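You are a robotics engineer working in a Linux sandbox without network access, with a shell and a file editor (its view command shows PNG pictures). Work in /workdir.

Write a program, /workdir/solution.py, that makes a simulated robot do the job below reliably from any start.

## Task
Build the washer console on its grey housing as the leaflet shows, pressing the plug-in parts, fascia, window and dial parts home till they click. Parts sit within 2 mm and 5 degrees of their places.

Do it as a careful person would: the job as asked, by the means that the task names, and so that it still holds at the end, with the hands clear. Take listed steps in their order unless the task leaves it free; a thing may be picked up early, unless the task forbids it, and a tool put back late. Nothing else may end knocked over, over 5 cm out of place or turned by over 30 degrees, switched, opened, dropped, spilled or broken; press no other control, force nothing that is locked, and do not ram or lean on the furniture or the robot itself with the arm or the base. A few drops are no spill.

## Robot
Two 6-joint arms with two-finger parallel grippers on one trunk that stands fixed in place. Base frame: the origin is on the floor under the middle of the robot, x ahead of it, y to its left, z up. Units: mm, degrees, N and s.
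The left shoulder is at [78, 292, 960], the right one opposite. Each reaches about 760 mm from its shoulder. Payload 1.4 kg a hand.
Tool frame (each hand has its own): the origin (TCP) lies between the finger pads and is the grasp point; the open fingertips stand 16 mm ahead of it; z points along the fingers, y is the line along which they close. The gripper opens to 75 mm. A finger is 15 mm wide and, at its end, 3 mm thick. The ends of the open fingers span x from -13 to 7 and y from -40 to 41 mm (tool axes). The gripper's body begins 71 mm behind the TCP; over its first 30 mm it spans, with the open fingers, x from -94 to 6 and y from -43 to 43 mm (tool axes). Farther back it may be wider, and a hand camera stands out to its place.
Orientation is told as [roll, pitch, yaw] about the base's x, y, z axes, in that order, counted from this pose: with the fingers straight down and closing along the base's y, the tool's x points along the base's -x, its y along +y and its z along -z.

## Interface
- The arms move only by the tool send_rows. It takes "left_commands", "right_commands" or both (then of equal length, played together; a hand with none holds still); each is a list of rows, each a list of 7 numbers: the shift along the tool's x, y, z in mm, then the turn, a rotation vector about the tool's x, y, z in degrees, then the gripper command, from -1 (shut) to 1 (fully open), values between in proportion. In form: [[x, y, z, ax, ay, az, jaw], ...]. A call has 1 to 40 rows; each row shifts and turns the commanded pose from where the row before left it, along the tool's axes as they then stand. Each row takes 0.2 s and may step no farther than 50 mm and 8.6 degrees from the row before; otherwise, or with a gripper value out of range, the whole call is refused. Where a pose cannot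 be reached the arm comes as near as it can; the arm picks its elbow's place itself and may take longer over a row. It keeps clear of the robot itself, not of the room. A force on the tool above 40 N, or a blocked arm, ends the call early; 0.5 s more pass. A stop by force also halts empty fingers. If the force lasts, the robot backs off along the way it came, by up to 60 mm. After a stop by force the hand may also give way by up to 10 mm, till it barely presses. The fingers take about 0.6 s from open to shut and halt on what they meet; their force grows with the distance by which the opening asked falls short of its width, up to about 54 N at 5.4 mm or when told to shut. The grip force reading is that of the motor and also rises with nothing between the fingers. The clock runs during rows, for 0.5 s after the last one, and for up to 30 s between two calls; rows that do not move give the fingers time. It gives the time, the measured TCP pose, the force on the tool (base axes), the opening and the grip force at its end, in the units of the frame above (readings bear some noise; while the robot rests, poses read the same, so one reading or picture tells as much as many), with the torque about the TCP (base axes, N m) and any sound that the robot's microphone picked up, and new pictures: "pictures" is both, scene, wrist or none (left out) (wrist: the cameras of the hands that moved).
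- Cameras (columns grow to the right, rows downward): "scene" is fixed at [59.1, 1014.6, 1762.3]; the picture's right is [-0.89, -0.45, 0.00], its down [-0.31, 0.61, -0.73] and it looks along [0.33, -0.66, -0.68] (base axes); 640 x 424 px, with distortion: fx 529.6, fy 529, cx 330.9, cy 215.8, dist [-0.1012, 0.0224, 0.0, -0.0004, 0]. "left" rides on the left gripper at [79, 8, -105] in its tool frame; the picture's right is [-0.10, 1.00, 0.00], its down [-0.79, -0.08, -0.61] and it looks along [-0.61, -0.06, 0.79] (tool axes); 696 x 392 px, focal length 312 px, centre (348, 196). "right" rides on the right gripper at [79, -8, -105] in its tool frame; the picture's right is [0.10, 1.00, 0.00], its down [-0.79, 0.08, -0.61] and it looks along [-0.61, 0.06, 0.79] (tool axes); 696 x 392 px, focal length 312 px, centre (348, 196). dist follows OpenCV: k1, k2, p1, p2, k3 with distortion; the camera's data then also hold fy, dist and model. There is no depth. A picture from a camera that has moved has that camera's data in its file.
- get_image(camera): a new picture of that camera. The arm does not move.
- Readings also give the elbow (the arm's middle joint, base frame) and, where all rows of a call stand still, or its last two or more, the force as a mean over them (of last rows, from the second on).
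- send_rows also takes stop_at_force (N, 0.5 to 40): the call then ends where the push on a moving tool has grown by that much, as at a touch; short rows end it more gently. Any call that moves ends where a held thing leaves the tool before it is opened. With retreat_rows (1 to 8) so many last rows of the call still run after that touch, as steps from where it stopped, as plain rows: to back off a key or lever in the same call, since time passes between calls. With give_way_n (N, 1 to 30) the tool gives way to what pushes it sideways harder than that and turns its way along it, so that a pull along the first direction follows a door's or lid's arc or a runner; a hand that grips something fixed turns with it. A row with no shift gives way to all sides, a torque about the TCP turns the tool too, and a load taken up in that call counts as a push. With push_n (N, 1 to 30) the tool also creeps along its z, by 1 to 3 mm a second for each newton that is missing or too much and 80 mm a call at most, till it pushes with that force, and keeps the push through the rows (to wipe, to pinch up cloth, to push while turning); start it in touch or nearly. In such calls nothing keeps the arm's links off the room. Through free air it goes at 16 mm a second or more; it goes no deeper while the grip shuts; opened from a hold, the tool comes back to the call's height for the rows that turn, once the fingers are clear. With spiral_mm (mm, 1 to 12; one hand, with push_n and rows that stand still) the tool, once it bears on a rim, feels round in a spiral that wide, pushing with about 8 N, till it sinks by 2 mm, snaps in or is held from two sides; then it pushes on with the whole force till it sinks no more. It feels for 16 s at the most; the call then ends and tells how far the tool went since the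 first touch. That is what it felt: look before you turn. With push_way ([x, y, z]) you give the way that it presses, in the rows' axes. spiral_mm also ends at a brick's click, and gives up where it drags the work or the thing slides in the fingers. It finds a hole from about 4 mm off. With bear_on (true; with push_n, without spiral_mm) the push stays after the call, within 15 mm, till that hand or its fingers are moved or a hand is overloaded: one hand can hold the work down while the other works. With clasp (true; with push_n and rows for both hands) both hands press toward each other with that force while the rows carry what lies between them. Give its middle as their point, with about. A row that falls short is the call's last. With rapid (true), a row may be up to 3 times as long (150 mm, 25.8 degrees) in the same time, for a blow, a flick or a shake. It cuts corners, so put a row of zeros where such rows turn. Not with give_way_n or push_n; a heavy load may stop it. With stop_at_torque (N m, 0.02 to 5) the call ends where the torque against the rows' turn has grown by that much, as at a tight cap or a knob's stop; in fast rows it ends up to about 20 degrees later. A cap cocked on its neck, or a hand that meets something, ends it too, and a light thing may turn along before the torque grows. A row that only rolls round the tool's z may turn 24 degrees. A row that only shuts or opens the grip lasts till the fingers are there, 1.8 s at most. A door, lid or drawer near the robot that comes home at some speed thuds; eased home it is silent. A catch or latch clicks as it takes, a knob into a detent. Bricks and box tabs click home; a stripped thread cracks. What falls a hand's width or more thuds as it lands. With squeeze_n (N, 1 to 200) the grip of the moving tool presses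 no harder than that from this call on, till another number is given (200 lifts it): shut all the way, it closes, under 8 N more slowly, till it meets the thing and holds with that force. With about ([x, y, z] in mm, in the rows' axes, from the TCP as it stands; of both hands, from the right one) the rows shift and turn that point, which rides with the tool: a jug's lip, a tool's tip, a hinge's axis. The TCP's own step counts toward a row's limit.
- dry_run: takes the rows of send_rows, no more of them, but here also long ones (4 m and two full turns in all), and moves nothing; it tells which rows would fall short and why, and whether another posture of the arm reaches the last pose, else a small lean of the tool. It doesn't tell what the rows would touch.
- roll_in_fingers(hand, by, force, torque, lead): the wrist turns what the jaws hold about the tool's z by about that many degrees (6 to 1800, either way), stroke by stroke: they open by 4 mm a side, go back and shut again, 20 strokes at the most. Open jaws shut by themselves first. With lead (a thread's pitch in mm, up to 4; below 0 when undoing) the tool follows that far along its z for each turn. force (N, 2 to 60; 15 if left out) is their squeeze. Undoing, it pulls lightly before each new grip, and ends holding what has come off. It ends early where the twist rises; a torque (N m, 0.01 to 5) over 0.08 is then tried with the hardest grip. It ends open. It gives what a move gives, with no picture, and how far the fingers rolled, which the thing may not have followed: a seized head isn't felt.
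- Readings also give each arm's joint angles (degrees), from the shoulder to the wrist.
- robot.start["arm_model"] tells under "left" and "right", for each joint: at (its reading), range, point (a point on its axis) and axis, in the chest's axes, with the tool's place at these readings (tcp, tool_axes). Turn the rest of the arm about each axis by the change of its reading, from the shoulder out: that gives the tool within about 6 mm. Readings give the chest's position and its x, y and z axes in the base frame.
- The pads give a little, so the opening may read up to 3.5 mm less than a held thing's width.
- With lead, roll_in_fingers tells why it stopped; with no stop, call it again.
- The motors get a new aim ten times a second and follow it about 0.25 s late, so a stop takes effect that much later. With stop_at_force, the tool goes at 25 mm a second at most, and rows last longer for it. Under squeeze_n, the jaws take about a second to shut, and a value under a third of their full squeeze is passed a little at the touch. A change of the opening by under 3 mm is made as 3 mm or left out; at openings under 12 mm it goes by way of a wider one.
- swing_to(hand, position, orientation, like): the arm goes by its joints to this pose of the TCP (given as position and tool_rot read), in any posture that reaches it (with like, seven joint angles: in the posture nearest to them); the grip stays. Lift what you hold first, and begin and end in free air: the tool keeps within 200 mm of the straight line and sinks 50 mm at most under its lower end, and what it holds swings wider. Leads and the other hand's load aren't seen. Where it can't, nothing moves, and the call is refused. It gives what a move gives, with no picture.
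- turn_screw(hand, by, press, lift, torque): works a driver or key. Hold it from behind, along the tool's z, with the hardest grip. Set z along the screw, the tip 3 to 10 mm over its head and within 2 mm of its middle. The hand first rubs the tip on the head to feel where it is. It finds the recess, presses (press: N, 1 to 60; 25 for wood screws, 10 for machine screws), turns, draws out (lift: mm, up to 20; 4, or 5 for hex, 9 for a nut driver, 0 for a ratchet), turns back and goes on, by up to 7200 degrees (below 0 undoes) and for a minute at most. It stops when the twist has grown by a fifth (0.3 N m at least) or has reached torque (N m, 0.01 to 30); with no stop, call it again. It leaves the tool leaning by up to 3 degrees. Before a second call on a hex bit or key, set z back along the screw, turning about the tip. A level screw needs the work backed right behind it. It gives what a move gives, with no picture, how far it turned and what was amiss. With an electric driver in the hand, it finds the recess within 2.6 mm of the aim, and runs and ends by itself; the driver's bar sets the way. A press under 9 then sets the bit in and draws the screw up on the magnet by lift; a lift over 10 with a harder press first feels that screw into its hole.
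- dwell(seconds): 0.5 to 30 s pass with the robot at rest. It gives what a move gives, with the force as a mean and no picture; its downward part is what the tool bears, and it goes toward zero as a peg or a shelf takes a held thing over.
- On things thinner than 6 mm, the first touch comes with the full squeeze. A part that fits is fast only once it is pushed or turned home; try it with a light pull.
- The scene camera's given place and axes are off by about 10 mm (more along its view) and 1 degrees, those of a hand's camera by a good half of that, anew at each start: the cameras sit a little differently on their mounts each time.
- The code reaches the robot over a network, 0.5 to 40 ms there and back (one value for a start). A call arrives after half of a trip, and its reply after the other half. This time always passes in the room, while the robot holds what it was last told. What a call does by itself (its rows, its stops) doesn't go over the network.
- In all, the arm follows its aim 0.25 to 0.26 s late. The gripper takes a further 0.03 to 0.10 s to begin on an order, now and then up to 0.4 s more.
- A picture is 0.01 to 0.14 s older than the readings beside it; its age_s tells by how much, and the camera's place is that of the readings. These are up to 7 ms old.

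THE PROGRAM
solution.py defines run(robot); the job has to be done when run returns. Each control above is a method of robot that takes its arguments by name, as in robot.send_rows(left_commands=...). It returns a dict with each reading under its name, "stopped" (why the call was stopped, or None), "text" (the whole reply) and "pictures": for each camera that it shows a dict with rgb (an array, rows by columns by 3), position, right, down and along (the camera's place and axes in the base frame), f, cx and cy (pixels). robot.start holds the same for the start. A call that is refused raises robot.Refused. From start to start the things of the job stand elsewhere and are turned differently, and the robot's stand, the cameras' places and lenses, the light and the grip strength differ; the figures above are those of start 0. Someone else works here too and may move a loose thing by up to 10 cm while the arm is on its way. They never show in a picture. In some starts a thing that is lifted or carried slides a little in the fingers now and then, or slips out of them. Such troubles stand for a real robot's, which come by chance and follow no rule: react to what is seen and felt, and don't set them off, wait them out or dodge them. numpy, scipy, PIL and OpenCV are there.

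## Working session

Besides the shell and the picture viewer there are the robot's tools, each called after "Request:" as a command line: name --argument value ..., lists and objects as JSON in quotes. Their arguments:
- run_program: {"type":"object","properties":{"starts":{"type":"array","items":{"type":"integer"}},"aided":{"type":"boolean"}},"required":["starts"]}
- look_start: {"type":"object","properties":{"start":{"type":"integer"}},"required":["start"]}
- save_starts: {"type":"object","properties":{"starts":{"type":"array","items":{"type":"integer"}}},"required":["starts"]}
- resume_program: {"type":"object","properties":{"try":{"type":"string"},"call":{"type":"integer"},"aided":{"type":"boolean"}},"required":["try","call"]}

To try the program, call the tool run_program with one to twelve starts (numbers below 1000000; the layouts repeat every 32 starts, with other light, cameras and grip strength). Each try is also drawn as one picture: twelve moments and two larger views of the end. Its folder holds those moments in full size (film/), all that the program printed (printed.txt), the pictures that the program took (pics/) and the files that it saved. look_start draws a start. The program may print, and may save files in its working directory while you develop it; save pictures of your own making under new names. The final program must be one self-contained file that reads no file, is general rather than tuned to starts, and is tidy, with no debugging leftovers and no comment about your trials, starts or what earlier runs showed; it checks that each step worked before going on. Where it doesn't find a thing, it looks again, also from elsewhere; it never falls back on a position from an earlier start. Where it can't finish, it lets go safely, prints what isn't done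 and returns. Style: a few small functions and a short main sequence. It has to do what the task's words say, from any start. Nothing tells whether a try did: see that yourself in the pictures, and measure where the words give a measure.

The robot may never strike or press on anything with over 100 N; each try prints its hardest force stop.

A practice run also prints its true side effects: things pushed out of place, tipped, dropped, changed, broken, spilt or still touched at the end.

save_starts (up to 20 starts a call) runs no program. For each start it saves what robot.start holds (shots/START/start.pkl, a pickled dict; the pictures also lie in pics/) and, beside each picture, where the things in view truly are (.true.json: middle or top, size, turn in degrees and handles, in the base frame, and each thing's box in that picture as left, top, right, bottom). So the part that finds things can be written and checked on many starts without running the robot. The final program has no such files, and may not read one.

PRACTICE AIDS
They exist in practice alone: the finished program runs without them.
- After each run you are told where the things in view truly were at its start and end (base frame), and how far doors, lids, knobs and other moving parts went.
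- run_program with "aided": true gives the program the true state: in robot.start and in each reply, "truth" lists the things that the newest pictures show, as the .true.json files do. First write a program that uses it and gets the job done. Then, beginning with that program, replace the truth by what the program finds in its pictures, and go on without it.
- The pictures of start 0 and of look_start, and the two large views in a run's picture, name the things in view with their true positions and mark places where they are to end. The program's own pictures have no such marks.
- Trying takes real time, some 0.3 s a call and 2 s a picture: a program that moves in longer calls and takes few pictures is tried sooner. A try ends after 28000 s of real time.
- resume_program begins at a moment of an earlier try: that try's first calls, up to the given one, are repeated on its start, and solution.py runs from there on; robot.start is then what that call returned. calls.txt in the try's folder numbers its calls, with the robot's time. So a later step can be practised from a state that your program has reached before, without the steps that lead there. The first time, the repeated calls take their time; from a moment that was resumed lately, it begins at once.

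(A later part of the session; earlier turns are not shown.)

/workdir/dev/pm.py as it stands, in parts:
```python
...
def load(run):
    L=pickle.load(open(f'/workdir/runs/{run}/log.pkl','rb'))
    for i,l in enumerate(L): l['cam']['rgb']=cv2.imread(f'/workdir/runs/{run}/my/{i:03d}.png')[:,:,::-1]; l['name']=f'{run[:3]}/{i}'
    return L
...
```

```bash
cd /workdir; cat dev/lib.py; cat dev/cpshow.py dev/binshape.py dev/build.sh; ls dev; nproc; ls runs | tail -30; ls shots | head -50
```

```text
import glob,pickle,sys,os,time
for f in sorted(glob.glob('/workdir/src/[a-z]_*.py')): exec(compile(open(f).read(),f,'exec'))
sys.path.insert(0,'/workdir'); from mont import mont
np.set_printoptions(precision=2,suppress=True,linewidth=170)
def things1():
    N=['board','housing','fascia','key frame','red key','blue key','grey key','grey key','grey key','green key','light ring','buzzer','relay','relay','capacitor','display','rotor','knob','bezel','cap','window','plug tray','dial tray']
    T=[Thing(n,p) for n,p in zip(N,pickle.load(open('/workdir/dev/ob1.pkl','rb'))+pickle.load(open('/workdir/dev/ob2.pkl','rb')))]
    T[15].pose=shift(502,404,740)@turn(2,-46)@KINDS['display'].rests[0]
    T[16].pose=raised(T[16].pose,740-T[16].corners()[:,2].min())
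    return T+[Thing('leaflet',shift(690,30,740)@turn(2,-90)),Thing('bin',shift(740,470,740)@turn(2,-90))]
def draw(view,outs,s=2,g=0.7):
    im=cv2.resize((255*(view.rgb.clip(0,255)/255)**g).astype(np.uint8)[:,:,::-1].copy(),None,fx=s,fy=s,interpolation=cv2.INTER_CUBIC)
    for o in outs:
        if not len(o.local): continue
        o.measure(2); m=o.misses()[0]; at=o.pixels()[0]
        for (x,y),w,e in zip((at+.5)*s-.5,o.weight,m):
            cv2.circle(im,(int(round(x*8)),int(round(y*8))),8,(0,255,0) if w>.2 and abs(e)<.8 else (0,0,255),-1,cv2.LINE_AA,3)
    return im
class Fake:
    def __init__(s,n): s.start=pickle.load(open(f'/workdir/shots/{n}/start.pkl','rb'))
ALIAS={'console housing':'housing','circuit board':'board','console fascia':'fascia','film capacitor':'capacitor','time display':'display','selector rotor':'rotor','display window':'window','dial bezel':'bezel','programme grip':'knob','centre cap':'cap','trim holder':'dial tray','parts holder':'plug tray'}
def truths(st,L):
    out={}
    for l in [st]+L:
        for t in l.get('truth') or []: out[t['name'],tuple(t['centre'])]=dict(t,kind=ALIAS.get(t['name'],t['name'].replace(' push','')))
    return list(out.values())
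LOGS={int(f.split('start')[1].split('/')[0]):f for f in sorted(glob.glob('/workdir/runs/03[12]*/log.pkl'))}
def load_survey(n):
    st,L=pickle.load(open(LOGS[n],'rb')); w=World(type('R',(),dict(start=st))); V=[]; first={}
    for l in [dict(side=a.side,pic=st['pictures'][a.side],q=a.q,play=0,width=a.width) for a in w.arms]+L:
        v=View(l['pic']); v.arm=w.arms[l['side']=='right']; v.q,v.play,v.width=l['q'],l['play'],l['width']; v.arm.place(v); V.append(v)
    return w,V,truths(st,L)
def ortho(V,z=745,s=1.,box=(150,-620,900,620)):
    x0,y0,x1,y1=box; P=np.stack(np.meshgrid(np.arange(y1,y0,-1/s),np.arange(x1,x0,-1/s))[::-1]+(0,) if 0 else [*np.meshgrid(np.arange(y1,y0,-1/s),np.arange(x1,x0,-1/s))[::-1]],-1); P=np.dstack([P,np.full(P.shape[:2],z)])
    acc=np.zeros(P.shape); W=np.zeros(P.shape[:2])+1e-9
    for v in V:
        px=np.stack(np.meshgrid(np.arange(0,696,4),np.arange(0,392,4)),-1); hid=cast(v.carried(),v.pose[:3,3],v.rays(px.reshape(-1,2)))[2].reshape(px.shape[:2])>=0
        hid=cv2.dilate(hid.astype(np.float32),np.ones((7,7))); p=v.project(P); d=P-v.pose[:3,3]
        w=v.shows(p)*(d@v.pose[:3,2]>30)*(1-sample(hid,p/4))*(np.abs(d[...,2])/length(d)**2*300)**4; acc+=w[...,None]*sample(v.rgb,p); W+=w
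    return np.ascontiguousarray((acc/W[...,None]).clip(0,255).astype(np.uint8)[:,:,::-1])
VERBOSE=0
def check(w,T):
    out=[];E=[]
    for t in T:
        c=[x for x in w.things if x.name==t['kind']]
        if not c: out.append(f"MISSING {t['kind']}"); continue
        x=min(c,key=lambda x:length(x.middle()-t['centre'])); e=x.middle()-t['centre']; E.append(e)
    E=np.array(E); med=np.median(E,0)
    for t in T:
        c=[x for x in w.things if x.name==t['kind']]
        if not c: continue
        x=min(c,key=lambda x:length(x.middle()-t['centre'])); e=x.middle()-t['centre']; tilt=angle(x.pose[:3,2],UP)
        dy=wrap(heading(x.pose[:3,0])-t['yaw']); dy=0 if x.kind.turns>2 else wrap(dy*x.kind.turns)/x.kind.turns
        if length(e-med)>3.5 or abs(tilt-t['tilt'])>6 or (abs(dy)>5 and abs(x.pose[2,0])<.5): out.append(f"{t['kind']} {e} tilt {tilt:.0f}/{t['tilt']} yaw {dy:.0f}")
    print('  median',med,'sd',np.median(np.abs(E-med),0)*1.48,*out,sep=' | ')
def load_state(n,tag):
    w,V,T=load_survey(n); th,fl=pickle.load(open(f'/workdir/dev/{tag}{n}.pkl','rb')); w.things=[Thing(*x) for x in th]
    for a,f in zip(w.arms,fl): a.flaws,a.mount=f
    for v in V: v.arm.place(v)
    return w,V,T
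def save_state(w,n,tag): pickle.dump(([(x.name,x.pose) for x in w.things],[(a.flaws,a.mount) for a in w.arms]),open(f'/workdir/dev/{tag}{n}.pkl','wb'))
def errs(w,T):
    return ' '.join(f"{t['kind']} {(x.middle()-t['centre']).round(1)} {wrap(2*(heading(x.pose[:3,0])-t['yaw']))/2:.1f}" for t in T for x in w.named(t['kind']) if x.kind.radius>60)
def against(w,n):
    G=[Thing(*x) for x in pickle.load(open(f'/workdir/dev/gt{n}.pkl','rb'))[0]]; out=[]
    for g in G:
        c=w.named(g.name)
        if not c: out.append('MISSING '+g.name); continue
        x=min(c,key=lambda x:length(x.middle()-g.middle())); e=x.middle()-g.middle(); a=angle(x.pose[:3,2],g.pose[:3,2]); b=angle(x.pose[:3,0],g.pose[:3,0]); b=0 if g.kind.turns>2 else min(b,180-b) if g.kind.turns==2 else b
        if length(e)>3+30*g.kind.rough or a>8 or b>8: out.append(f'{g.name} {e} {a:.0f} {b:.0f}')
    print('  ',*out,'| low:',[(x.name,round(float(x.score),2)) for x in w.things if x.score<.38],sep=' ; ')
def rundir(r): return sorted(glob.glob(f'/workdir/runs/{r}*'))[-1]
def load_cp(r,n):
    """world at checkpoint n, or at the observation n (with its views)"""
    d=rundir(r); cps=sorted(int(f.split('cp_')[1][:-4]) for f in glob.glob(d+'/cp_*.pkl')); st=pickle.load(open(f'{d}/cp_{max([c for c in cps if c<=n] or cps[:1])}.pkl','rb'))
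    if os.path.exists(f'{d}/my/{n:04d}.pkl'): st.update(pickle.load(open(f'{d}/my/{n:04d}.pkl','rb')))
    w=World.__new__(World); w.things=[Thing(n_,p) for n_,p,h in st['things']]; w.bare,w.table=(np.unpackbits(st[k])[:CELLS.prod()].reshape(CELLS).astype(bool) for k in('bare','table'))
    for t,(n_,p,h) in zip(w.things,st['things']): t.host=None if h is None else w.things[h]
    w.arms=[]
    for x in st['arms']:
        a=Arm.__new__(Arm); a.__dict__.update(x); a.held=None if x['held'] is None else w.things[x['held']]; w.arms.append(a)
    for i,(side,pic,pose,width) in enumerate(st.get('views',[])):
        a=w.arms[side=='right']; a.view=v=View(dict(pic,rgb=cv2.imread(f"{d}/my/{n-len(st['views'])+1+i:04d}r.jpg")[:,:,::-1]),pose); v.arm=a; v.riders=[Body(finger_solids(width)+PALM[:1],inv(a.mount))]; w.view=v
    return w
def where(t): return f'{t.name} {t.middle().round()} yaw {heading(t.pose[:3,0]):.0f} tilt {angle(t.pose[:3,2],UP):.0f}'
def say(m): return f"{m.arm.side} w {m.width:.0f} {'final' if m.final else f'via {m.put[:2,3].round()} tilt {angle(m.put[:3,2],UP):.0f}'} leans {lean(m.pick@m.grasp):.0f} {lean(m.put@m.grasp):.0f} yaw {heading(-(m.pick@m.grasp)[:3,0]):.0f}"
def replay(run,n):
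    """world at observation n, with arm.look giving the recorded views"""
    w=load_cp(run,n); st=pickle.load(open(f'{rundir(run)}/my/{n:04d}.pkl','rb')); eyes=[w.arms[s=='right'] for s,*_ in st['views']]
    for a in eyes:
        v=a.view; v.q,v.play,v.width=a.q,a.play,a.width
        a.look=(lambda a:lambda:(a.place(a.view),a.view)[1])(a)
    return w,eyes
exec(open('/workdir/dev/lib.py').read())
for d in sorted(glob.glob('/workdir/runs/0[45]*/log.txt')):
    d=os.path.dirname(d); cps=sorted(int(f.split('cp_')[1][:-4]) for f in glob.glob(d+'/cp_*.pkl'))
    if not cps or cps[0]>150 or d.split('/')[-1]<'047': continue
    w=load_cp(d.split('/')[-1],cps[0]); print(d.split('/')[-1],cps[0],' | '.join(where(t) if t else 'no '+n for n in ('bin','leaflet','window','board rest') for t in (w.named(n) or [None])))
exec(open('/workdir/dev/lib.py').read())
V={n:load_cp('056_start122',n).view for n in (1032,1035,1038,1041)}
pts={'bottom near R':{1032:(398,97),1035:(262,89),1038:(355,100),1041:(366,76)},
'bottom near L':{1032:(652,0),1038:(519,106),1041:(434,115)},
'bottom far R':{1035:(95,166),1041:(273,156)},
'top far R':{1035:(54,287),1041:(269,215)},
'top front R':{1032:(421,255),1035:(256,255),1038:(349,258),1041:(374,172)},
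'top front L':{1038:(566,255),1041:(455,203)},
'lip R':{1032:(416,173),1035:(262,176),1038:(362,183)},
'lip L':{1032:(660,99),1038:(535,174)}}
for k,o in pts.items():
    A=0;b=0
    for n,p in o.items():
        r=V[n].rays([p])[0]; M=np.eye(3)-np.outer(r,r); A=A+M; b=b+M@V[n].pose[:3,3]
    x=np.linalg.solve(A,b); print(k,x,[round(float(length(V[n].project(x)-p)),1) for n,p in o.items()])
#!/bin/bash
# build.sh            final program;  build.sh t   with tracing;  build.sh t CHECKPOINT [steps]  resume
cd /workdir; cat src/[a-z]_*.py > solution.py
[ -n "$1" ] && cat dev/trace.py >> solution.py
[ -n "$2" ] && echo "RESUME='$(realpath $2)'; UPTO=${3:-99}" >> solution.py
python3 -c "import ast;ast.parse(open('solution.py').read())"; wc -l solution.py
armfit.py
back.py
bfit.py
bfit2.py
big0.pkl
big12.pkl
big18.pkl
big3.pkl
big31.pkl
big5.pkl
big7.pkl
big8.pkl
binshape.py
build.sh
cal1.py
cams0.pkl
cams12.pkl
cams18.pkl
cams3.pkl
cams31.pkl
cams5.pkl
cams7.pkl
cams8.pkl
colours.py
cpshow.py
crop.py
crops.py
dragtest.py
droptest.py
ed.py
ffit.py
fl1.pkl
flip.py
flip2.py
gt0.pkl
gt12.pkl
gt18.pkl
gt3.pkl
gt31.pkl
gt5.pkl
gt7.pkl
gt8.pkl
harness.py
keyvar.py
keyvar2.py
lay.py
lib.py
made_107.pkl
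mkcp.py
ob1.pkl
ob2.pkl
ortho.py
par.pkl
pm.py
poses0.pkl
poses1.pkl
pr.sh
refind.py
refine.py
shape.py
show.py
slidtest.py
small.py
small2.py
sol_056.py
src0
src1
src2
src3
stats.py
surveyonly.py
th0.pkl
th12.pkl
th18.pkl
th3.pkl
th31.pkl
th5.pkl
th7.pkl
th8.pkl
trace.py
virtual.py
winvar.py
zoomthing.py
2
046_start29
046_start30
047_start104
047_start105
047_start106
047_start107
048_start105
049_start105
050_start108
050_start109
050_start110
050_start111
051_start26
051_start4
051_start5
052_start26
052_start4
052_start5
053_start112
053_start113
053_start114
053_start115
054_start21
054_start23
054_start25
055_start21
056_start116
056_start118
056_start120
056_start122
0
1
10
11
12
13
14
15
16
17
18
19
2
20
21
22
23
24
25
26
27
28
29
3
30
31
4
5
6
7
8
9
```

```bash
cd /workdir; export OMP_NUM_THREADS=1; python3 dev/cpshow.py; python3 - <<'E'
import json,glob
for n in range(32):
    f=glob.glob(f'shots/{n}/pics/*scene*.true.json')
    if not f: print(n,'none'); continue
    d=json.load(open(f[0]))
    d=d if isinstance(d,list) else d.get('things',d)
    if n==0: print([t['name'] for t in d]); print(d[0])
E
cat dev/trace.py | head -80; cat dev/surveyonly.py
```

```text
047_start104 62 bin [751. 538. 805.] yaw 15 tilt 0 | leaflet [800. -41. 872.] yaw 90 tilt 0 | window [ 457. -250.  755.] yaw 91 tilt 2 | no board rest
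047_start105 62 bin [738. 538. 805.] yaw 12 tilt 0 | leaflet [799. -30. 871.] yaw 91 tilt 0 | window [ 450. -253.  755.] yaw 91 tilt 2 | no board rest
047_start106 62 bin [791. 470. 805.] yaw 1 tilt 0 | leaflet [870.  21. 872.] yaw 89 tilt 0 | window [ 491. -286.  755.] yaw 91 tilt 3 | no board rest
047_start107 62 bin [740. 470. 805.] yaw 1 tilt 0 | leaflet [811.  94. 872.] yaw 87 tilt 0 | window [ 527. -337.  754.] yaw 94 tilt 1 | no board rest
050_start108 62 bin [789. 521. 805.] yaw 1 tilt 0 | leaflet [843.  10. 871.] yaw 93 tilt 0 | window [ 495. -234.  754.] yaw 89 tilt 1 | board rest [365.  50. 746.] yaw 90 tilt 0
050_start109 62 bin [735. 498. 805.] yaw 18 tilt 0 | leaflet [808. -14. 872.] yaw 93 tilt 0 | window [ 450. -302.  754.] yaw -90 tilt 1 | no board rest
050_start110 62 bin [794. 491. 805.] yaw 18 tilt 0 | leaflet [843.  24. 872.] yaw 87 tilt 0 | window [ 501. -297.  755.] yaw -89 tilt 2 | no board rest
050_start111 62 bin [751. 496. 805.] yaw 15 tilt 0 | leaflet [810.  48. 871.] yaw 93 tilt 0 | window [ 466. -329.  754.] yaw -89 tilt 1 | no board rest
051_start26 62 bin [813. 599. 805.] yaw 0 tilt 0 | leaflet [845. 114. 872.] yaw 90 tilt 0 | window [ 479. -189.  754.] yaw 90 tilt 1 | no board rest
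051_start4 62 bin [840. 370. 805.] yaw 2 tilt 0 | leaflet [869. -10. 872.] yaw 93 tilt 0 | window [ 558. -386.  753.] yaw 95 tilt 0 | no board rest
051_start5 62 bin [885. 476. 805.] yaw -0 tilt 0 | leaflet [928.  70. 872.] yaw 93 tilt 0 | window [ 608. -299.  754.] yaw 89 tilt 1 | no board rest
052_start26 62 bin [808. 591. 805.] yaw -0 tilt 0 | leaflet [845. 113. 872.] yaw 90 tilt 0 | window [ 479. -189.  754.] yaw 89 tilt 1 | no board rest
052_start4 62 bin [838. 390. 805.] yaw 12 tilt 0 | leaflet [874. -12. 872.] yaw 93 tilt 0 | window [ 558. -386.  753.] yaw -85 tilt 0 | no board rest
052_start5 62 bin [892. 463. 805.] yaw -0 tilt 0 | leaflet [940.  53. 872.] yaw 93 tilt 0 | window [ 608. -299.  754.] yaw 89 tilt 0 | no board rest
053_start112 62 bin [758. 565. 805.] yaw 3 tilt 0 | leaflet [778. 117. 871.] yaw 90 tilt 0 | window [ 557. -190.  754.] yaw 96 tilt 1 | no board rest
053_start113 62 bin [789. 493. 805.] yaw 18 tilt 0 | leaflet [838.  69. 872.] yaw 93 tilt 0 | window [ 500. -301.  754.] yaw -90 tilt 1 | no board rest
053_start114 62 bin [796. 371. 805.] yaw 1 tilt 0 | leaflet [ 843. -112.  872.] yaw 91 tilt 0 | window [ 492. -418.  754.] yaw -90 tilt 0 | no board rest
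053_start115 62 bin [791. 417. 805.] yaw 1 tilt 0 | leaflet [821.  67. 872.] yaw 104 tilt 0 | window [ 523. -347.  754.] yaw 99 tilt 1 | no board rest
054_start21 62 bin [840. 572. 805.] yaw 3 tilt 0 | leaflet [924. 125. 872.] yaw 91 tilt 0 | window [ 587. -202.  755.] yaw -85 tilt 2 | no board rest
054_start23 62 bin [740. 417. 805.] yaw 1 tilt 0 | leaflet [ 788. -122.  872.] yaw 90 tilt 0 | window [ 447. -369.  754.] yaw 95 tilt 2 | no board rest
054_start25 62 bin [837. 420. 805.] yaw 3 tilt 0 | leaflet [893. -47. 871.] yaw 96 tilt 0 | window [ 580. -344.  755.] yaw 98 tilt 2 | no board rest
056_start116 62 bin [745. 423. 805.] yaw 1 tilt 0 | leaflet [ 777. -138.  872.] yaw 93 tilt 0 | window [ 457. -378.  756.] yaw 89 tilt 2 | no board rest
056_start118 62 bin [802. 558. 805.] yaw 0 tilt 0 | leaflet [837.  18. 872.] yaw 93 tilt 0 | window [706. 461. 744.] yaw 1 tilt 0 | no board rest
056_start120 62 bin [791. 465. 805.] yaw -0 tilt 0 | leaflet [854.  12. 872.] yaw 96 tilt 0 | window [ 548. -288.  754.] yaw 95 tilt 1 | no board rest
056_start122 62 bin [810. 600. 805.] yaw -0 tilt 0 | leaflet [845. 115. 872.] yaw 90 tilt 0 | window [707. 511. 744.] yaw -0 tilt 0 | no board rest
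['console housing', 'circuit board', 'key frame', 'red push key', 'blue push key', 'grey push key', 'grey push key', 'grey push key', 'green push key', 'light ring', 'console fascia', 'relay', 'relay', 'film capacitor', 'buzzer', 'time display']
{'name': 'console housing', 'centre': [525.0, 98.0, 749.0], 'size': [294.0, 60.0, 18.0], 'yaw': -92.0, 'tilt': 0, 'foot_top_z': [740.0, 758.0], 'box': [284, 204, 354, 281]}


# ======================= dev only: logging, overlays, checkpoints
import os,pickle,time,resource
T0=time.time()
np.set_printoptions(precision=1,suppress=True,linewidth=200)
CALLS=[0]; SHOT=[0]
LOG=open('log.txt','w'); NOTES=[]
def P(*a): print(f'{CALLS[0]:4d}',*[f'{x:.2f}' if isinstance(x,(float,np.floating)) else x for x in a],flush=True,file=LOG)
class Spy:
    def __init__(s,robot): s.r=robot; s.start=robot.start; s.Refused=robot.Refused; s.truth=None
    def __getattr__(s,k):
        f=getattr(s.r,k)
        def g(**kw):
            CALLS[0]+=1; r=f(**kw)
            if k=='get_image': s.truth=r.get('truth')
            if k!='dry_run' and (r.get('heard') or r.get('stopped')): P('   #',r.get('heard') or '',r.get('stopped') or '')
            if k!='dry_run' and 'out of reach' in r.get('text',''): P('   #',[l for l in r['text'].split('\n') if 'out of reach' in l])
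            if k=='dry_run' and 'short' in r['text']: WHY.append(r['text'][r['text'].find('('):][:75])
            return r
        return g
def draw(view,outs,s=2,g=0.7):
    im=cv2.resize((255*(view.rgb.clip(0,255)/255)**g).astype(np.uint8)[:,:,::-1].copy(),None,fx=s,fy=s,interpolation=cv2.INTER_CUBIC)
    for o in outs:
        if not len(o.local): continue
        o.measure(2); m=o.misses()[0]; at=o.pixels()[0]
        for (x,y),w,e in zip((at+.5)*s-.5,o.weight,m):
            cv2.circle(im,(int(round(x*8)),int(round(y*8))),8,(0,255,0) if w>.2 and abs(e)<.8 else (0,0,255),-1,cv2.LINE_AA,3)
    return im
def wrap_fn(name,after=None,before=None,cls=None):
    f=getattr(cls,name) if cls else globals()[name]
    def g(*a,**k):
        b=before(*a,**k) if before else None
        r=f(*a,**k)
        if after: after(r,b,*a,**k)
        return r
    setattr(cls,name,g) if cls else globals().__setitem__(name,g)
def _obs(outs,b,world,arms,*x):
    os.makedirs('my',exist_ok=True)
    for i,a in enumerate(arms): cv2.imwrite(f'my/{CALLS[0]-len(arms)+1+i:04d}.jpg',draw(a.view,[o for o in outs if o.view is a.view]),[1,80])
    for i,a in enumerate(arms): cv2.imwrite(f'my/{CALLS[0]-len(arms)+1+i:04d}r.jpg',a.view.raw['rgb'][:,:,::-1],[1,95])
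    pickle.dump(dict(state(world),views=[(a.side,{k:v for k,v in a.view.raw.items() if k in('f','cx','cy')},a.view.pose,a.view.width) for a in arms]),open(f'my/{CALLS[0]:04d}.pkl','wb'))
    P('      obs',*[f'{x.side[0]} drift {untwist(inv(x.tool_at(x.q,x.play))@x.tool())}'+(f' sup {support(outs,x.held):.2f}' if x.held else '') for x in arms])
wrap_fn('observe',_obs)
wrap_fn('__init__',lambda r,b,v,pic,*a:setattr(v,'raw',pic),cls=View)
def state(world):
    return dict(n=CALLS[0],things=[(t.name,t.pose,world.things.index(t.host) if t.host else None) for t in world.things],
      arms=[{k:(world.things.index(v) if k=='held' and v else v) for k,v in a.__dict__.items() if k not in('robot','reply','view')} for a in world.arms])
def checkpoint(world,tag):
    st=dict(state(world),bare=np.packbits(world.bare),table=np.packbits(world.table))
    pickle.dump(st,open(f'cp_{st["n"]}.pkl','wb')); P('CHECKPOINT',tag,f'cpu {time.process_time():.0f} real {time.time()-T0:.0f} mem {resource.getrusage(0).ru_maxrss//1024}')
def restore(robot,path):
    st=pickle.load(open(path,'rb')); CALLS[0]=st['n']; w=World.__new__(World)
    w.things=[Thing(n,p,None,n in st.get('fallen',())) for n,p,h in st['things']]; w.bare,w.table=(np.unpackbits(st[k])[:CELLS.prod()].reshape(CELLS).astype(bool) for k in('bare','table'))
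    for t,(n,p,h) in zip(w.things,st['things']): t.host=None if h is None else w.things[h]
    w.arms=[]
    for d in st['arms']:
        a=Arm.__new__(Arm); a.__dict__.update(d); a.robot=robot; a.gripped=d.get('gripped',0); a.held=None if d['held'] is None else w.things[d['held']]; w.arms.append(a)
    return w
def where(t): return f'{t.name} {t.middle().round()} yaw {heading(t.pose[:3,0]):.0f} tilt {angle(t.pose[:3,2],UP):.0f}'
def _tr(self,*a): Exception.__init__(self,*a); NOTES.append(f'{CALLS[0]} {a[0]}') if 'clear way' not in a[0] else 0; P('TROUBLE',*a,*(WHY if 'clear way' in a[0] or 'reach' in a[0] else []))
Trouble.__init__=_tr
wrap_fn('survey',lambda r,b,w:(P('SURVEY unknown',unknown(w),*[where(t) for t in w.things if t.name in('housing','board','fascia')]),checkpoint(w,'survey')))
wrap_fn('install',lambda r,b,w,name,*a:checkpoint(w,'DONE '+name))
wrap_fn('sweep',lambda r,b,w:P('SWEEP',len(r)))
LAST={}
wrap_fn('refined',lambda r,b,s,t,*a,**k:LAST.__setitem__(t.pose.tobytes(),r))
def _fa(r,b,w,t):
    P('  found',where(t),f'moved {length(t.middle()-apply(b,t.kind.middle)):.1f} {angle(b[:3,2],t.pose[:3,2]):.0f} best {max(LAST.values()):.2f}')
wrap_fn('find_again',_fa,lambda w,t:(LAST.clear(),t.pose.copy())[1])
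wrap_fn('drag',lambda r,b,w,p,a,t,pull:NOTES.append(f'drag {p.name}'),lambda w,p,a,t,pull:P('DRAG',p.name,a.side,pull,f'lean {lean(t):.0f} roll {t[2,1]:.2f}',apply(t,(0,0,16))-p.middle()))
wrap_fn('next_move',lambda m,b,w,part,goal:P('MOVE none') if not m else P('MOVE',part.name,m.arm.side,f'w {m.width:.0f} cost {m.cost:.1f}','final' if m.final else f'via {m.put[:2,3].round()} tilt {angle(m.put[:3,2],UP):.0f}',f'leans {lean(m.pick@m.grasp):.0f} {lean(m.put@m.grasp):.0f}'))
wrap_fn('take',lambda r,b,w,part,m:P('  taken w',m.arm.width,'in hand',untwist(m.arm.in_hand@m.grasp)))
wrap_fn('explained',lambda r,b,*a:LAST.__setitem__('e',0) or globals().__setitem__('EXPL',r))
wrap_fn('support',lambda r,b,o,t=None:t and globals().__setitem__('SUP',r))
_check_there=check_there
def check_there(w,a,t):
    b=t.middle(); globals().update(SUP=-1.,EXPL=-1.)
    try: _check_there(w,a,t)
    finally: P('    there edges',SUP,'share',EXPL,'moved',t.middle()-b)
ALIAS={'console housing':'housing','circuit board':'board','console fascia':'fascia','film capacitor':'capacitor','time display':'display','selector rotor':'rotor','display window':'window','dial bezel':'bezel','programme grip':'knob','centre cap':'cap','trim holder':'dial tray','parts holder':'plug tray'}
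def run(robot):
    spy=Spy(robot); T={}
    def note(r):
        for t in r.get('truth') or []: T[t['name'],tuple(np.round(np.array(t['centre'])/4))]=dict(t,kind=ALIAS.get(t['name'],t['name'].replace(' push','')))
    wrap_fn('read',lambda r,b,a,rep:note(rep),cls=Arm)
    w=World(spy); survey(w); out=[]
    pickle.dump(list(T.values()),open('truth.pkl','wb'))
    for t in T.values():
        c=w.named(t['kind'])
        if not c: out.append(f"MISSING {t['kind']} {t['centre']}"); continue
        x=min(c,key=lambda x:length(x.middle()-t['centre'])); e=x.middle()-t['centre']; tilt=angle(x.pose[:3,2],UP)
        dy=wrap(heading(x.pose[:3,0])-t['yaw']); dy=0 if x.kind.turns>2 else wrap(dy*x.kind.turns)/x.kind.turns
        if length(e)>6 or abs(tilt-t['tilt'])>6 or (abs(dy)>5 and abs(x.pose[2,0])<.5): out.append(f"{t['kind']} {t['centre']} off {e} tilt {tilt:.0f}/{t['tilt']} yaw {dy:.0f}")
    print(len(T),'true;',len(w.things),'found; unknown',unknown(w),'calls',CALLS[0],*out,sep=' | ')
```

```bash
cd /workdir; ls runs/056_start122 runs/056_start122/my | head -80; cat runs/056_start122/*.txt | grep -i -n "bin\|wx\|panel" | head
```

```text
runs/056_start122:
calls.txt
cp_1029.pkl
cp_118.pkl
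cp_1244.pkl
cp_1292.pkl
cp_1356.pkl
cp_1403.pkl
cp_179.pkl
cp_297.pkl
cp_385.pkl
cp_468.pkl
cp_513.pkl
cp_561.pkl
cp_62.pkl
cp_645.pkl
cp_692.pkl
cp_738.pkl
cp_781.pkl
cp_830.pkl
cp_874.pkl
cp_924.pkl
cp_969.pkl
film
film.png
log.txt
my
pics
printed.txt
solution.py

runs/056_start122/my:
0065.jpg
0065.pkl
0065r.jpg
0068.jpg
0068.pkl
0068r.jpg
0071.jpg
0071.pkl
0071r.jpg
0074.jpg
0074.pkl
0074r.jpg
0077.jpg
0077.pkl
0077r.jpg
0080.jpg
0080.pkl
0080r.jpg
0084.jpg
0084.pkl
0084r.jpg
0090.jpg
0090.pkl
0090r.jpg
0094.jpg
0094.pkl
0094r.jpg
0099.jpg
0099r.jpg
0100.jpg
0100.pkl
0100r.jpg
0103.jpg
0103r.jpg
0104.jpg
0104.pkl
0104r.jpg
0107.jpg
0107r.jpg
0108.jpg
0108.pkl
0108r.jpg
0110.jpg
0110r.jpg
0111.jpg
0111.pkl
0111r.jpg
0115.jpg
```

```bash
cd /workdir; export OMP_NUM_THREADS=1; cat src/h_calib*; ls runs/056_start122/pics | head -50 | tr '\n' ' '; ls runs/056_start122/pics | wc -l; ls -d runs/03[12]* | tr '\n' ' '
```

```text
# ---------------------------------------------------------------- calibration

FLAW_DOUBT = np.array([0.3, 0.35, 0.3, 2.3, 1.1, 1.6, 0.5, 0.8, 0.8, 0.8, 0.35])


def find_mount(arm, views):
    """Finds the camera's place on the hand from where the fingers show in its views."""
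    tool, nominal = shift(z=3000) @ DOWN, usual_mount(arm.sign)
    fingers = [Body(finger_solids(view.width), tool) for view in views]
    for view in views:
        view.pose = tool @ nominal
    free, best = Free(views, np.array([6, 6, 6, 0.4, 0.4, 0.4]), tool @ shift(*nominal[:3, 3])), (0, None)
    for back in range(-15, 16, 5):
        free.nudge(np.r_[back * nominal[:3, 2], 0, 0, 0] - free.value)
        pixels, share = best_shift(Outline(views[0], fingers[0], riders=False), 40)
        best = max(best, (share, tuple(free.value[:3] - nominal[:3, :2] @ pixels * (95 - back) / views[0].focal[0])))
    free.nudge(np.r_[best[1], 0, 0, 0] - free.value)
    for reaches in ((10, 8, 6), (4, 3, 2, 2)):
        fit([Outline(view, body, riders=False) for view, body in zip(views, fingers)], [free], reaches)
    arm.mount = inv(tool) @ views[0].pose
    for view in views:
        arm.place(view)


class Flaws:
    """Lets the flaws of an arm's joints change in a fit, and its views with them."""

    def __init__(self, arm, views):
        self.arm, self.views = arm, [view for view in views if view.arm is arm]
        self.sigma, self.value = FLAW_DOUBT, arm.flaws.copy()

    def tools(self, step):
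        kept = self.arm.flaws.copy()
        self.arm.flaws += step
        poses = [self.arm.tool_at(view.q, view.play) for view in self.views]
        self.arm.flaws = kept
        return poses

    def nudge(self, step):
        for view, before, after in zip(self.views, self.tools(0), self.tools(step)):
            view.pose = after @ inv(before) @ view.pose
        self.value = self.value + step
        self.arm.flaws += step

    def motions(self):
        now, *nudged = (self.tools(step) for step in np.eye(12, 11, -1) * 0.01)
        return {view: np.array([untwist(tools[i] @ inv(now[i])) for tools in nudged]).T * 100
                for i, view in enumerate(self.views)}


def blobs(view):
    """The things that stand alone on the table: their pixels, and their hues and sizes."""
    odd = (unlike(cv2.GaussianBlur(view.hues, (0, 0), 1), BLUE_TOP) > 0.3).astype(np.uint8)
    _, labels, boxes, middles = cv2.connectedComponentsWithStats(cv2.morphologyEx(odd, cv2.MORPH_OPEN, np.ones((3, 3))))
    far = length(view.on_level(middles, TABLE) - view.pose[:3, 3])
    size = np.sqrt(boxes[:, 4]) * far / view.focal[0]
    alone = np.flatnonzero(view.shows(boxes[:, :2], 1) & view.shows(boxes[:, :2] + boxes[:, 2:4], 0) & (size > 11) & (far < 650))
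    return middles[alone], np.array([[*view.hues[labels == i].mean(0)[:2], np.log(size[i])] for i in alone]).reshape(-1, 3)


def align(arms, views):
    """Finds the joints' flaws roughly, so that like blobs of different views come to lie at the same places."""
    pixels, looks = zip(*map(blobs, views))
    source, looks = np.repeat(np.arange(len(views)), [len(some) for some in pixels]), np.vstack(looks)
    a, b = np.nonzero(source[:, None] < source)
    alike = np.exp(-0.5 * length((looks[a] - looks[b]) / ([0.1, 0.06, 0.2] + np.abs(looks[a]) * [0.2, 0.2, 0])) ** 2)
    frees = [Flaws(arm, views) for arm in arms]
    for spread in np.geomspace(60, 4, 16):
        points = np.vstack([view.on_level(some, TABLE + 10) for view, some in zip(views, pixels)])
        slope = np.vstack([view.rays(some) / view.rays(some)[:, 2:] for view, some in zip(views, pixels)])
        J = np.zeros((len(points), 3, 22))
        for free, columns in zip(frees, (slice(0, 11), slice(11, 22))):
            for view, M in free.motions().items():
                own = source == views.index(view)
                J[own, :, columns] = M[:3] + np.cross(np.radians(M[3:].T), points[own, None]).transpose(0, 2, 1)
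        J -= slope[:, :, None] * J[:, 2:]
        miss, rate = points[a] - points[b], J[a] - J[b]
        weight = alike * np.exp(-0.5 * (length(miss) / spread) ** 2) / (3 * spread ** 2)
        prior = np.tile(FLAW_DOUBT, 2) ** -2.0
        H = np.einsum("n,nij,nik->jk", weight, rate, rate) + np.diag(prior)
        g = np.einsum("n,nij,ni->j", weight, rate, miss) + prior * np.concatenate([free.value for free in frees])
        for free, step in zip(frees, np.split(np.linalg.solve(H, -g), 2)):
            free.nudge(step)
000_left.json 000_left.png 000_right.json 000_right.png 000_scene.json 000_scene.png 009_left.json 009_left.png 012_left.json 012_left.png 016_left.json 016_left.png 020_left.json 020_left.png 024_left.json 024_left.png 028_left.json 028_left.png 031_left.json 031_left.png 035_left.json 035_left.png 039_left.json 039_left.png 046_right.json 046_right.png 049_right.json 049_right.png 053_right.json 053_right.png 057_right.json 057_right.png 061_right.json 061_right.png 065_right.json 065_right.png 068_right.json 068_right.png 072_right.json 072_right.png 076_right.json 076_right.png 083_left.json 083_left.png 087_left.json 087_left.png 091_left.json 091_left.png 095_left.json 095_left.png 788
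runs/031_start3 runs/032_start0 runs/032_start12 runs/032_start18 runs/032_start31 runs/032_start5 runs/032_start7 runs/032_start8 
```

```bash
cd /workdir; cat src/e_arm*; sed -n 40,112p src/f_plan*
```

```text
# ---------------------------------------------------------------- the arms

LOW, HIGH = np.array([-148, -88, -999, -88, 2, -118]), np.array([173, 118, 175, 88, 178, 118])
FOREARM = np.hypot(245, 60)
STRAIGHT = np.degrees(np.arctan2(60, 245))  # what the elbow reads when the arm is stretched out
DOWN = np.diag([-1.0, 1, -1, 1])
WRIST_TO_TCP = np.array([44, 0, 166.3])
NARROW = -0.8  # the jaw command with which the fingers hide least
PLAY = 0.11  # degrees, in the first joint
STIFFNESS = np.array([80, 80, 80, 10, 10, 10])  # N m per radian
SAG = np.array([1.46, 2.8, 2.3, 10])  # degrees per metre of lever
SHAKE = np.array([0.6, 1, -1, 1.2, 1.2, 1.2])


def links(sign, q):
    """The frames of shoulder, elbow, wrist, hand and tool. `sign` is 1 for the left arm, -1 for the right."""
    q = np.moveaxis(q, -1, 0)
    shoulder = shift(60, 300 * sign, 960) @ turn(2, -sign * q[0]) @ shift(20) @ turn(1, q[1])
    elbow = shoulder @ shift(z=264) @ turn(1, q[2] - 90)
    wrist = elbow @ shift(245, 0, 60) @ turn(1, q[3] - 90)
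    hand = wrist @ shift(z=-74) @ turn(0, sign * (q[4] - 90)) @ turn(2, sign * q[5])
    return np.array([shoulder, elbow, wrist, hand, hand @ DOWN @ shift(*WRIST_TO_TCP)])


def joints(sign, poses, longest=None):
    """The joint angles for tool poses. Where these are too far, the elbow comes out more than straight.

    With `longest`, the wrist comes as near as it can without going farther than that from the shoulder.
    """
    R = poses[..., :3, :3]
    x, y, z = np.moveaxis(poses[..., :3, 3] - R @ WRIST_TO_TCP - [60, 300 * sign, 960], -1, 0)
    way = np.arctan2(y, x)
    c, s, M = np.cos(way)[..., None], np.sin(way)[..., None], R * [-1, 1, -1]
    ahead, across = c * M[..., 0, :] + s * M[..., 1, :], c * M[..., 1, :] - s * M[..., 0, :]
    pitch = np.arctan2(ahead[..., 2], M[..., 2, 2])
    out, up = np.hypot(x, y) - 20 + 74 * np.sin(pitch), z + 74 * np.cos(pitch)
    far = np.clip(np.hypot(out, up), 30, longest or 263.999 + FOREARM)
    shoulder = np.arctan2(out, up) - np.arccos((264 ** 2 + far ** 2 - FOREARM ** 2) / (2 * 264 * far))
    elbow = np.arccos((far ** 2 - 264 ** 2 - FOREARM ** 2) / (2 * 264 * FOREARM))
    elbow = elbow + np.radians(STRAIGHT + (0 if longest else far - np.hypot(out, up)))
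    return np.degrees(np.stack([-sign * way, shoulder, elbow, pitch - shoulder - elbow + np.pi,
                                np.pi / 2 - sign * np.arcsin(across[..., 2].clip(-1, 1)),
                                sign * np.arctan2(across[..., 0], across[..., 1])], -1))


def usual_mount(sign):
    """The camera's pose in the tool's frame."""
    right, down = np.array([-0.0975 * sign, 0.9952, 0.001]), np.array([-0.7872, -0.077 * sign, -0.6118])
    T = shift(79, 8 * sign, -105)
    T[:3, :3] = Rotation.from_matrix(np.c_[right, down, np.cross(right, down)]).as_matrix()
    return T


def between(a, b, step, degrees):
    """Poses on the straight way from a to b, no farther apart than `step` and `degrees`."""
    way = untwist(inv(a) @ b)
    count = int(np.ceil(max(length(way[:3]) / step, length(way[3:]) / degrees, 1e-9)))
    return [a @ twist(way * (i + 1) / count) for i in range(count)]


class Arm:
    """One arm. Its methods take and give true poses: `flaws` turns them into the poses that the robot reads.

    The flaws are the six joints' offsets, more sag in the wrist, and the shift and pitch of the arm's foot.
    `drift` is what the pictures add to them near the place where the hand works.
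    """

    def __init__(self, robot, side):
        self.robot, self.side, self.sign = robot, side, 1 if side == "left" else -1
        self.flaws, self.play, self.q, self.mount = np.zeros(11), 0.0, None, usual_mount(self.sign)
        self.held, self.in_hand, self.gripped = None, None, 0  # the load, its pose in the tool's frame and its width
        self.view, self.clicks, self.drift = None, 0, np.eye(4)
        self.setbacks = []  # tool poses at which something went wrong, and how much to shun each
        self.read(robot.start)
        self.aim, self.jaw = self.told, 1.0

    def read(self, reply):
        self.reply, self.width = reply, reply[self.side + "_grip_width"]
        self.force = np.array(reply[self.side + "_contact_force"])
        self.told = shift(*reply[self.side + "_position"])
        self.told[:3, :3] = Rotation.from_euler("xyz", reply[self.side + "_tool_rot"], degrees=True).as_matrix()
        self.told = self.told @ DOWN
        before, self.q = self.q, joints(self.sign, self.told)
        if before is not None:
            self.play = np.clip(self.play + before[0] - self.q[0], -PLAY, PLAY)
        if self.held:
            self.held.pose = self.tool() @ self.in_hand

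    def bend(self, q):
        """By how much the true joint angles differ from their readings."""
        frames = links(self.sign, q)[:, :3]
        axes = [frames[0, :, 1]] * 3 + [self.sign * frames[2, :, 0]]
        lever = np.sum(np.cross(UP, frames[3:, :, 3].mean(0) - frames[:4, :, 3]) * axes, 1) / 1000
        return self.flaws[:6] + np.r_[0, -0.3 * np.eye(4)[1] + (SAG + self.flaws[6] * np.eye(4)[2]) * lever, 0]

    def stand(self):
        """How the whole arm is displaced. The readings hide most of what the wrist's offsets do to the TCP."""
        pitch, roll, spin = self.flaws[3:6]
        hidden = [1.7 + 4.25 * pitch, self.sign * (0.5 - 1.1 * roll + 0.55 * spin), 0.4 - 0.55 * pitch]
        foot = shift(60, 300 * self.sign, 960)
        return foot @ shift(*(hidden + self.flaws[7:10])) @ turn(1, self.flaws[10] - 0.9) @ inv(foot)

    def tool_at(self, q, play):
        return self.stand() @ links(self.sign, q + self.bend(q) + [play, 0, 0, 0, 0, 0])[-1]

    def tool(self):
        return self.drift @ self.tool_at(self.q, self.play)

    def as_told(self, pose):
        q = joints(self.sign, inv(self.drift @ self.stand()) @ pose, 514.5)
        return links(self.sign, q - self.bend(q - self.bend(q)))[-1]

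    def rows(self, poses):
        return [[*map(float, untwist(inv(a) @ b)), self.jaw] for a, b in itertools.pairwise([self.aim, *poses])]

    def send(self, aims, step=40, **options):
        """Moves through poses as the robot reads them."""
        poses = [pose for a, b in itertools.pairwise([self.aim, *aims]) for pose in between(a, b, step, 8)]
        for some in (poses[first:first + 40] for first in range(0, len(poses), 40)):
            self.read(self.robot.send_rows(**{self.side + "_commands": self.rows(some)}, **options))
            self.clicks += any(sound in str(self.reply.get("heard")) for sound in ("click", "snap"))
            short = re.search(r"out of reach.*?row (\d+)", self.reply["text"])
            self.aim = self.told if self.reply["stopped"] else some[int(short[1]) - 1 if short else -1]
            if self.reply["stopped"] or short:
                raise Trouble(self.reply["stopped"] or "a pose is out of reach")
            if self.has_lost_load():
                raise Trouble(f"the {self.held.name} has slipped out")

    def has_lost_load(self):
        return self.held and self.width < 0.7 * self.gripped - 1

    def can_follow(self, poses):
        rows = self.rows([self.as_told(pose) for pose in poses[::-1 - len(poses) // 40][::-1]])
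        return "short" not in self.robot.dry_run(**{self.side + "_commands": rows})["text"]

    def move(self, poses, step=40, **options):
        self.send([self.as_told(pose) for pose in poses], step, **options)

    def glide(self, poses):
        """Moves fast, but starts, turns and stops softly, so that the arm does not swing."""
        aims = [aim for a, b in itertools.pairwise([self.aim, *map(self.as_told, poses)]) for aim in between(a, b, 38, 7.6)]
        for some in np.array_split(np.array(aims), 1 + len(aims) // 36):
            angles = joints(self.sign, np.array([self.aim] * 2 + [*some] + [some[-1]] * 2))
            smooth = ndimage.convolve1d(angles, np.array([1, 2, 3, 2, 1]) / 9, axis=0, mode="nearest")
            self.send([links(self.sign, q)[-1] for q in smooth], step=45)
        if length((self.told - self.aim)[:3, 3]) > 12:
            self.settle(poses[-1], within=4)

    def grip(self, width, **options):
        self.jaw = float(np.clip(width / 37.5 - 1, -1, 1))
        self.send([self.aim] * 2, **options)

    def shake(self, poses, sizes):
        """Moves through the poses with a small shake, which frees the joints from their friction."""
        angles = joints(self.sign, np.array([self.as_told(pose) for pose in poses]))
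        shaken = [links(self.sign, q + SHAKE * size * (-1) ** i)[-1] for i, (q, size) in enumerate(zip(angles, sizes))]
        self.send(shaken, step=30)
        self.play = 0.0
        self.read(self.reply)

    def ease(self, pose, size=0.8, last=0.1):
        """Goes straight to a pose near by, with a fading shake."""
        way = between(self.tool(), pose, 2, 1) + [pose] * 6
        self.shake(way, [*np.linspace(size, last, len(way) - 1), 0])

    def settle(self, pose, within=0.8, size=0.9, tries=3):
        """Comes to rest at a pose in free air, and learns how far from its aim the arm rests there."""
        for _ in range(tries):
            self.ease(pose, size)
            self.aim = self.aim @ twist(0.7 * untwist(inv(self.aim) @ self.told))
            if length((self.tool() - pose)[:3, 3] * [1, 1, 0.6]) < within:
                break

    def pressing(self, pose, point, force):
        """What to ask for, so that the soft arm at `pose` presses down on `point` with `force`.

        Where a plumb push would bend the arm too far, the push slants a little away from the shoulder.
        """
        q, local = joints(self.sign, self.as_told(pose)), apply(inv(pose), point)
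        at = np.array([apply(links(self.sign, q + d)[-1], local) for d in np.eye(7, 6) * 0.1])
        lever, outward = (at[:6] - at[6]) / np.radians(100), turn(2, -self.sign * q[0])[:3, 0]
        for slant in np.linspace(0, 0.3, 7):
            aim = links(self.sign, q + np.degrees(force * lever @ (slant * outward - UP) / STIFFNESS))[-1]
            if length((aim - pose)[:3, 3]) < 95:
                break
        return aim

    def press(self, pose, point, most=31):
        """Presses harder and harder till something clicks, and lets up softly. Gives whether it clicked."""
        clicks = self.clicks
        with contextlib.suppress(Trouble):
            for force in np.unique(np.minimum((8, 14, 19, 24, 28, 31), most)):
                self.send([self.pressing(pose, point, force)], step=7)
                if self.clicks > clicks:
                    break
        self.send([self.pressing(pose, point, force * share) for share in (0.3, 0.15, 0.05, 0.01, 0)], step=15)
        return self.clicks > clicks

    def look(self, fresh=True):
        """Takes a picture once the arm is at rest, or the one that came with the last reading."""
        if fresh:
            self.send([self.aim], pictures="wrist")
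        view = View(self.reply["pictures"][self.side])
        view.arm, view.q, view.play, view.width = self, self.q, self.play, self.width
        self.view = view
        self.place(view)
        return view

    def place(self, view):
        """Works out where the camera was for one of its views."""
        view.pose = self.drift @ self.tool_at(view.q, view.play) @ self.mount
        view.riders = [Body(finger_solids(view.width) + PALM[:1], inv(self.mount))]

    def hand(self):
        return Body(finger_solids(self.width) + PALM, self.tool())

    def balls(self, pose):
        """Centres and radii of balls that cover the arm and its load, with the tool at `pose`."""
        shoulder, elbow, wrist, hand, _ = links(self.sign, joints(self.sign, inv(self.stand()) @ pose))[:, :3, 3]
        centres = np.vstack([np.linspace(shoulder, elbow, 4), np.linspace(elbow, wrist, 6), [hand],
                             apply(pose, [(-44, 0, -85), (-20, 0, -30), (0, 0, 5), (83, 0, -120), (30, 0, -135)])])
        radii = [55] * 4 + [50] * 6 + [50, 75, 35 + self.width / 3, 14 + self.width / 2, 30, 35]
        load = apply(pose @ self.in_hand, skin(self.held.solids[:1], 60)) if self.held else np.zeros((0, 3))
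        return np.vstack([centres, load]), np.r_[radii, np.full(len(load), 25)]

    def gap(self, pose, other, other_pose=None):
        """How far the arm, with its tool at `pose`, stays from the other one."""
        (mine, r), (theirs, s) = self.balls(pose), other.balls(other.tool() if other_pose is None else other_pose)
        return np.min(length(mine[:, None] - theirs) - r[:, None] - s)
    def room(self, poses, points, by):
        """For each pose, how far its points stay above all that stands within `by` of them."""
        out = [np.zeros(0)]
        for some in np.split(poses, range(500, len(poses), 500)):
            at = points.astype(np.float32) @ some[:, :3, :3].transpose(0, 2, 1).astype(np.float32) + some[:, None, :3, 3]
            out.append((at[..., 2] - self.widened(by)[cell_of(at)]).min(1))
        return np.concatenate(out)


def leeway(arm, poses):
    """How many degrees the joints keep from their ends. The arm's spare reach and the wrist's way to the body count too."""
    poses = inv(arm.stand()) @ poses
    q, wrist = joints(arm.sign, poses), poses[..., :3, 3] - poses[..., :3, :3] @ WRIST_TO_TCP
    off_body = np.maximum(wrist[..., 0] - 234 + 0.5 * lean(poses), np.abs(wrist[..., 1]) - 490) / 3
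    bent = q[..., 2] - STRAIGHT
    reach = np.where(bent > 0, (264 + FOREARM) * (1 - np.cos(np.radians(bent / 2))), bent)
    spare = np.minimum(q - arm.flaws[:6] - LOW, HIGH - q + arm.flaws[:6]).min(-1)
    return np.minimum(spare, np.minimum(off_body, 0.75 * reach - 1))


def lean(poses):
    return np.degrees(np.arccos(np.clip(-poses[..., 2, 2], -1, 1)))


def awkwardness(arm, relief, poses, openings, lift=50, gripping=True):
    """A cost for working at each tool pose: inf where the arm can't reach it or the hand would touch something."""
    cost = np.full(len(poses), np.inf)
    fair = np.flatnonzero((lean(poses) < 63) & (np.abs(poses[:, 2, 1]) < 0.45) | (not gripping))
    spare = np.minimum(leeway(arm, poses[fair]), leeway(arm, raised(poses[fair], lift)))
    for opening in np.unique(openings):
        chosen = (spare > 1) & (openings[fair] == opening)
        some, (close, sparse) = fair[chosen], hand_points(opening)
        tips, rest = relief.room(poses[some], close, 1), relief.room(poses[some], sparse, 9)
        cramped = 0.3 * (relief.room(poses[some], close, 3) < 0.5) + 0.3 * np.exp(-tips.clip(0) / 1.5) + np.exp(-rest.clip(0) / 6)
        blind = 0.5 * (relief.room(poses[some], np.linspace(arm.mount[:3, 3], 0, 12)[:-3], 3) < 0)
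        barely = 3 * ((0.4 - tips).clip(0) + (3.5 - rest).clip(0) / 2 + (3 - spare[chosen]).clip(0))
        cost[some] = np.where((tips > -1.5) & (rest > 0), cramped + blind + barely + 0.5 * np.exp(-spare[chosen] / 8), np.inf)
    for pose, weight in arm.setbacks:
        apart = (poses - pose)[:, :3] / [0.4, 0.4, 0.4, 25]
        cost += weight * np.exp(-np.sum(apart ** 2, axis=(1, 2)))
    return cost


def has_room(world, arm, place):
    """Whether the arm can bring the part that it holds to `place`."""
    tool, relief = (place @ inv(arm.in_hand))[None], world.relief(arm.held)
    close, sparse = hand_points(round(arm.width))
    return leeway(arm, tool)[0] > -1 and relief.room(tool, close, 0)[0] > -2.5 and relief.room(tool, sparse, 3)[0] > -1


def standing(part):
    """A part's pose when it is moved straight down to the table."""
    return raised(part.pose, TABLE - part.corners()[:, 2].min())


def resting(relief, part):
    """A part's pose when it is moved straight down onto what lies under it."""
    return raised(part.pose, -relief.room(part.pose[None], part.kind.surface, 0)[0])


def headroom(relief, kind, place):
    """How far above its place a part keeps well clear of all that stands near."""
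    return max(kind.entry + 20, 16 + kind.radius / 12 - relief.room(place[None], kind.surface, 6)[0])


@functools.cache
def grasps(kind):
    """The ways to hold a kind of part: the tool's poses in the part's frame, the widths, and a cost for each."""
    found, part = [], Body(kind.solids, np.eye(4))
    for (x, y, z, width, way, depth), spin in itertools.product(kind.grips, (90, -90)[:1 + (kind.turns == 1)]):
        points = np.vstack(hand_points(width + 4))
        for tilt in range(-180, 180, 5):
            pose = shift(x, y, z) @ turn(2, way + spin) @ turn(1, -tilt) @ DOWN @ shift(-1, 0, depth - 16)
```

```bash
cd /workdir; cat runs/056_start122/pics/012_left.json; echo; head -20 runs/056_start122/calls.txt | cut -c1-300; cat runs/056_start122/pics/000_left.json; ls runs/056_start122/pics/ | sed -n 1,400p | grep png | head -30 | tr '\n' ' '; cat runs/056_start122/log.txt | head -20
```

```text
{"position": [275.0, 346.5, 1053.0], "right": [0.5791, 0.8152, -0.0025], "down": [0.6518, -0.4612, 0.602], "along": [0.4897, -0.3502, -0.7985], "f": 312.3, "cx": 348.0, "cy": 196.0, "age_s": 0.077}
1 0.4 s dry_run
2 7.4 s send_rows
3 7.6 s dry_run
4 11.2 s send_rows
5 11.4 s dry_run
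6 16.3 s send_rows
7 17.1 s send_rows
8 17.3 s dry_run
9 20.5 s send_rows
10 21.2 s send_rows
11 21.4 s dry_run
12 24.6 s send_rows
13 25.3 s send_rows
14 25.6 s dry_run
15 29.1 s send_rows
16 29.9 s send_rows
17 30.1 s dry_run
18 34.2 s send_rows
19 35.0 s send_rows
20 35.2 s dry_run
{"position": [223.2, 312.8, 1118.7], "right": [0.1038, 0.9946, 0.0035], "down": [0.7869, -0.0842, 0.6113], "along": [0.6083, -0.0607, -0.7914], "f": 312.3, "cx": 348.0, "cy": 196.0, "age_s": 0.075}000_left.png 000_right.png 000_scene.png 009_left.png 012_left.png 016_left.png 020_left.png 024_left.png 028_left.png 031_left.png 035_left.png 039_left.png 046_right.png 049_right.png 053_right.png 057_right.png 061_right.png 065_right.png 068_right.png 072_right.png 076_right.png 083_left.png 087_left.png 091_left.png 095_left.png 098_left.png 1001_left.png 1005_left.png 1011_left.png 1015_left.png   62 SURVEY unknown [] fascia [570. 118. 756.] yaw -93 tilt 0 housing [478. 121. 748.] yaw -90 tilt 0 board [379.  87. 763.] yaw -89 tilt 0
  62 CHECKPOINT survey cpu 79 real 192 mem 623
  65       obs l drift [-0.4  0.5  0.5  0.2  0.1  0.1]
  68       obs l drift [ 0.5 -0.9 -0.4 -0.2 -0.1 -0. ]
  71       obs l drift [-0.8 -0.5 -0.4 -0.1 -0.1  0.1]
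  71   found board [378.  87. 763.] yaw -89 tilt 0 moved 0.2 0 best 0.58
  74       obs l drift [ 0.  -0.  -0.2  0.2  0.3  0.1]
  77       obs l drift [ 0.6 -0.   0.5 -0.2 -0.1  0.1]
  80       obs l drift [-0.3 -0.2 -0.4 -0.1 -0.1  0. ]
  80   found housing [478. 121. 748.] yaw -90 tilt 0 moved 0.3 0 best 0.74
  80 MOVE board left w 22 cost 0.0 final leans 5 5
  84       obs l drift [0.4 0.4 0.5 0.  0.1 0. ]
  84     there edges 0.64 share 0.85 moved [0.2 0.4 0. ]
  90       obs l drift [ 0.5  0.4  0.6 -0.1  0.2  0.1]
  90     there edges 0.62 share 0.86 moved [ 0.3  0.2 -0.1]
  92     shut 21.60
  94       obs l drift [ 0.6  0.7  1.2 -0.   0.2  0.1] sup 0.63
  94   taken w 21.60 in hand [-0.2  0.   0.1  0.1  0.2  0. ]
  98     watcher [ -61.3 -232.9  126.6]
 100       obs l drift [ 0.6  0.3  0.5 -0.   0.2  0.1] sup 0.58 r drift [ 2.  -0.2 -1.1 -0.4 -0.3  0.2]
```

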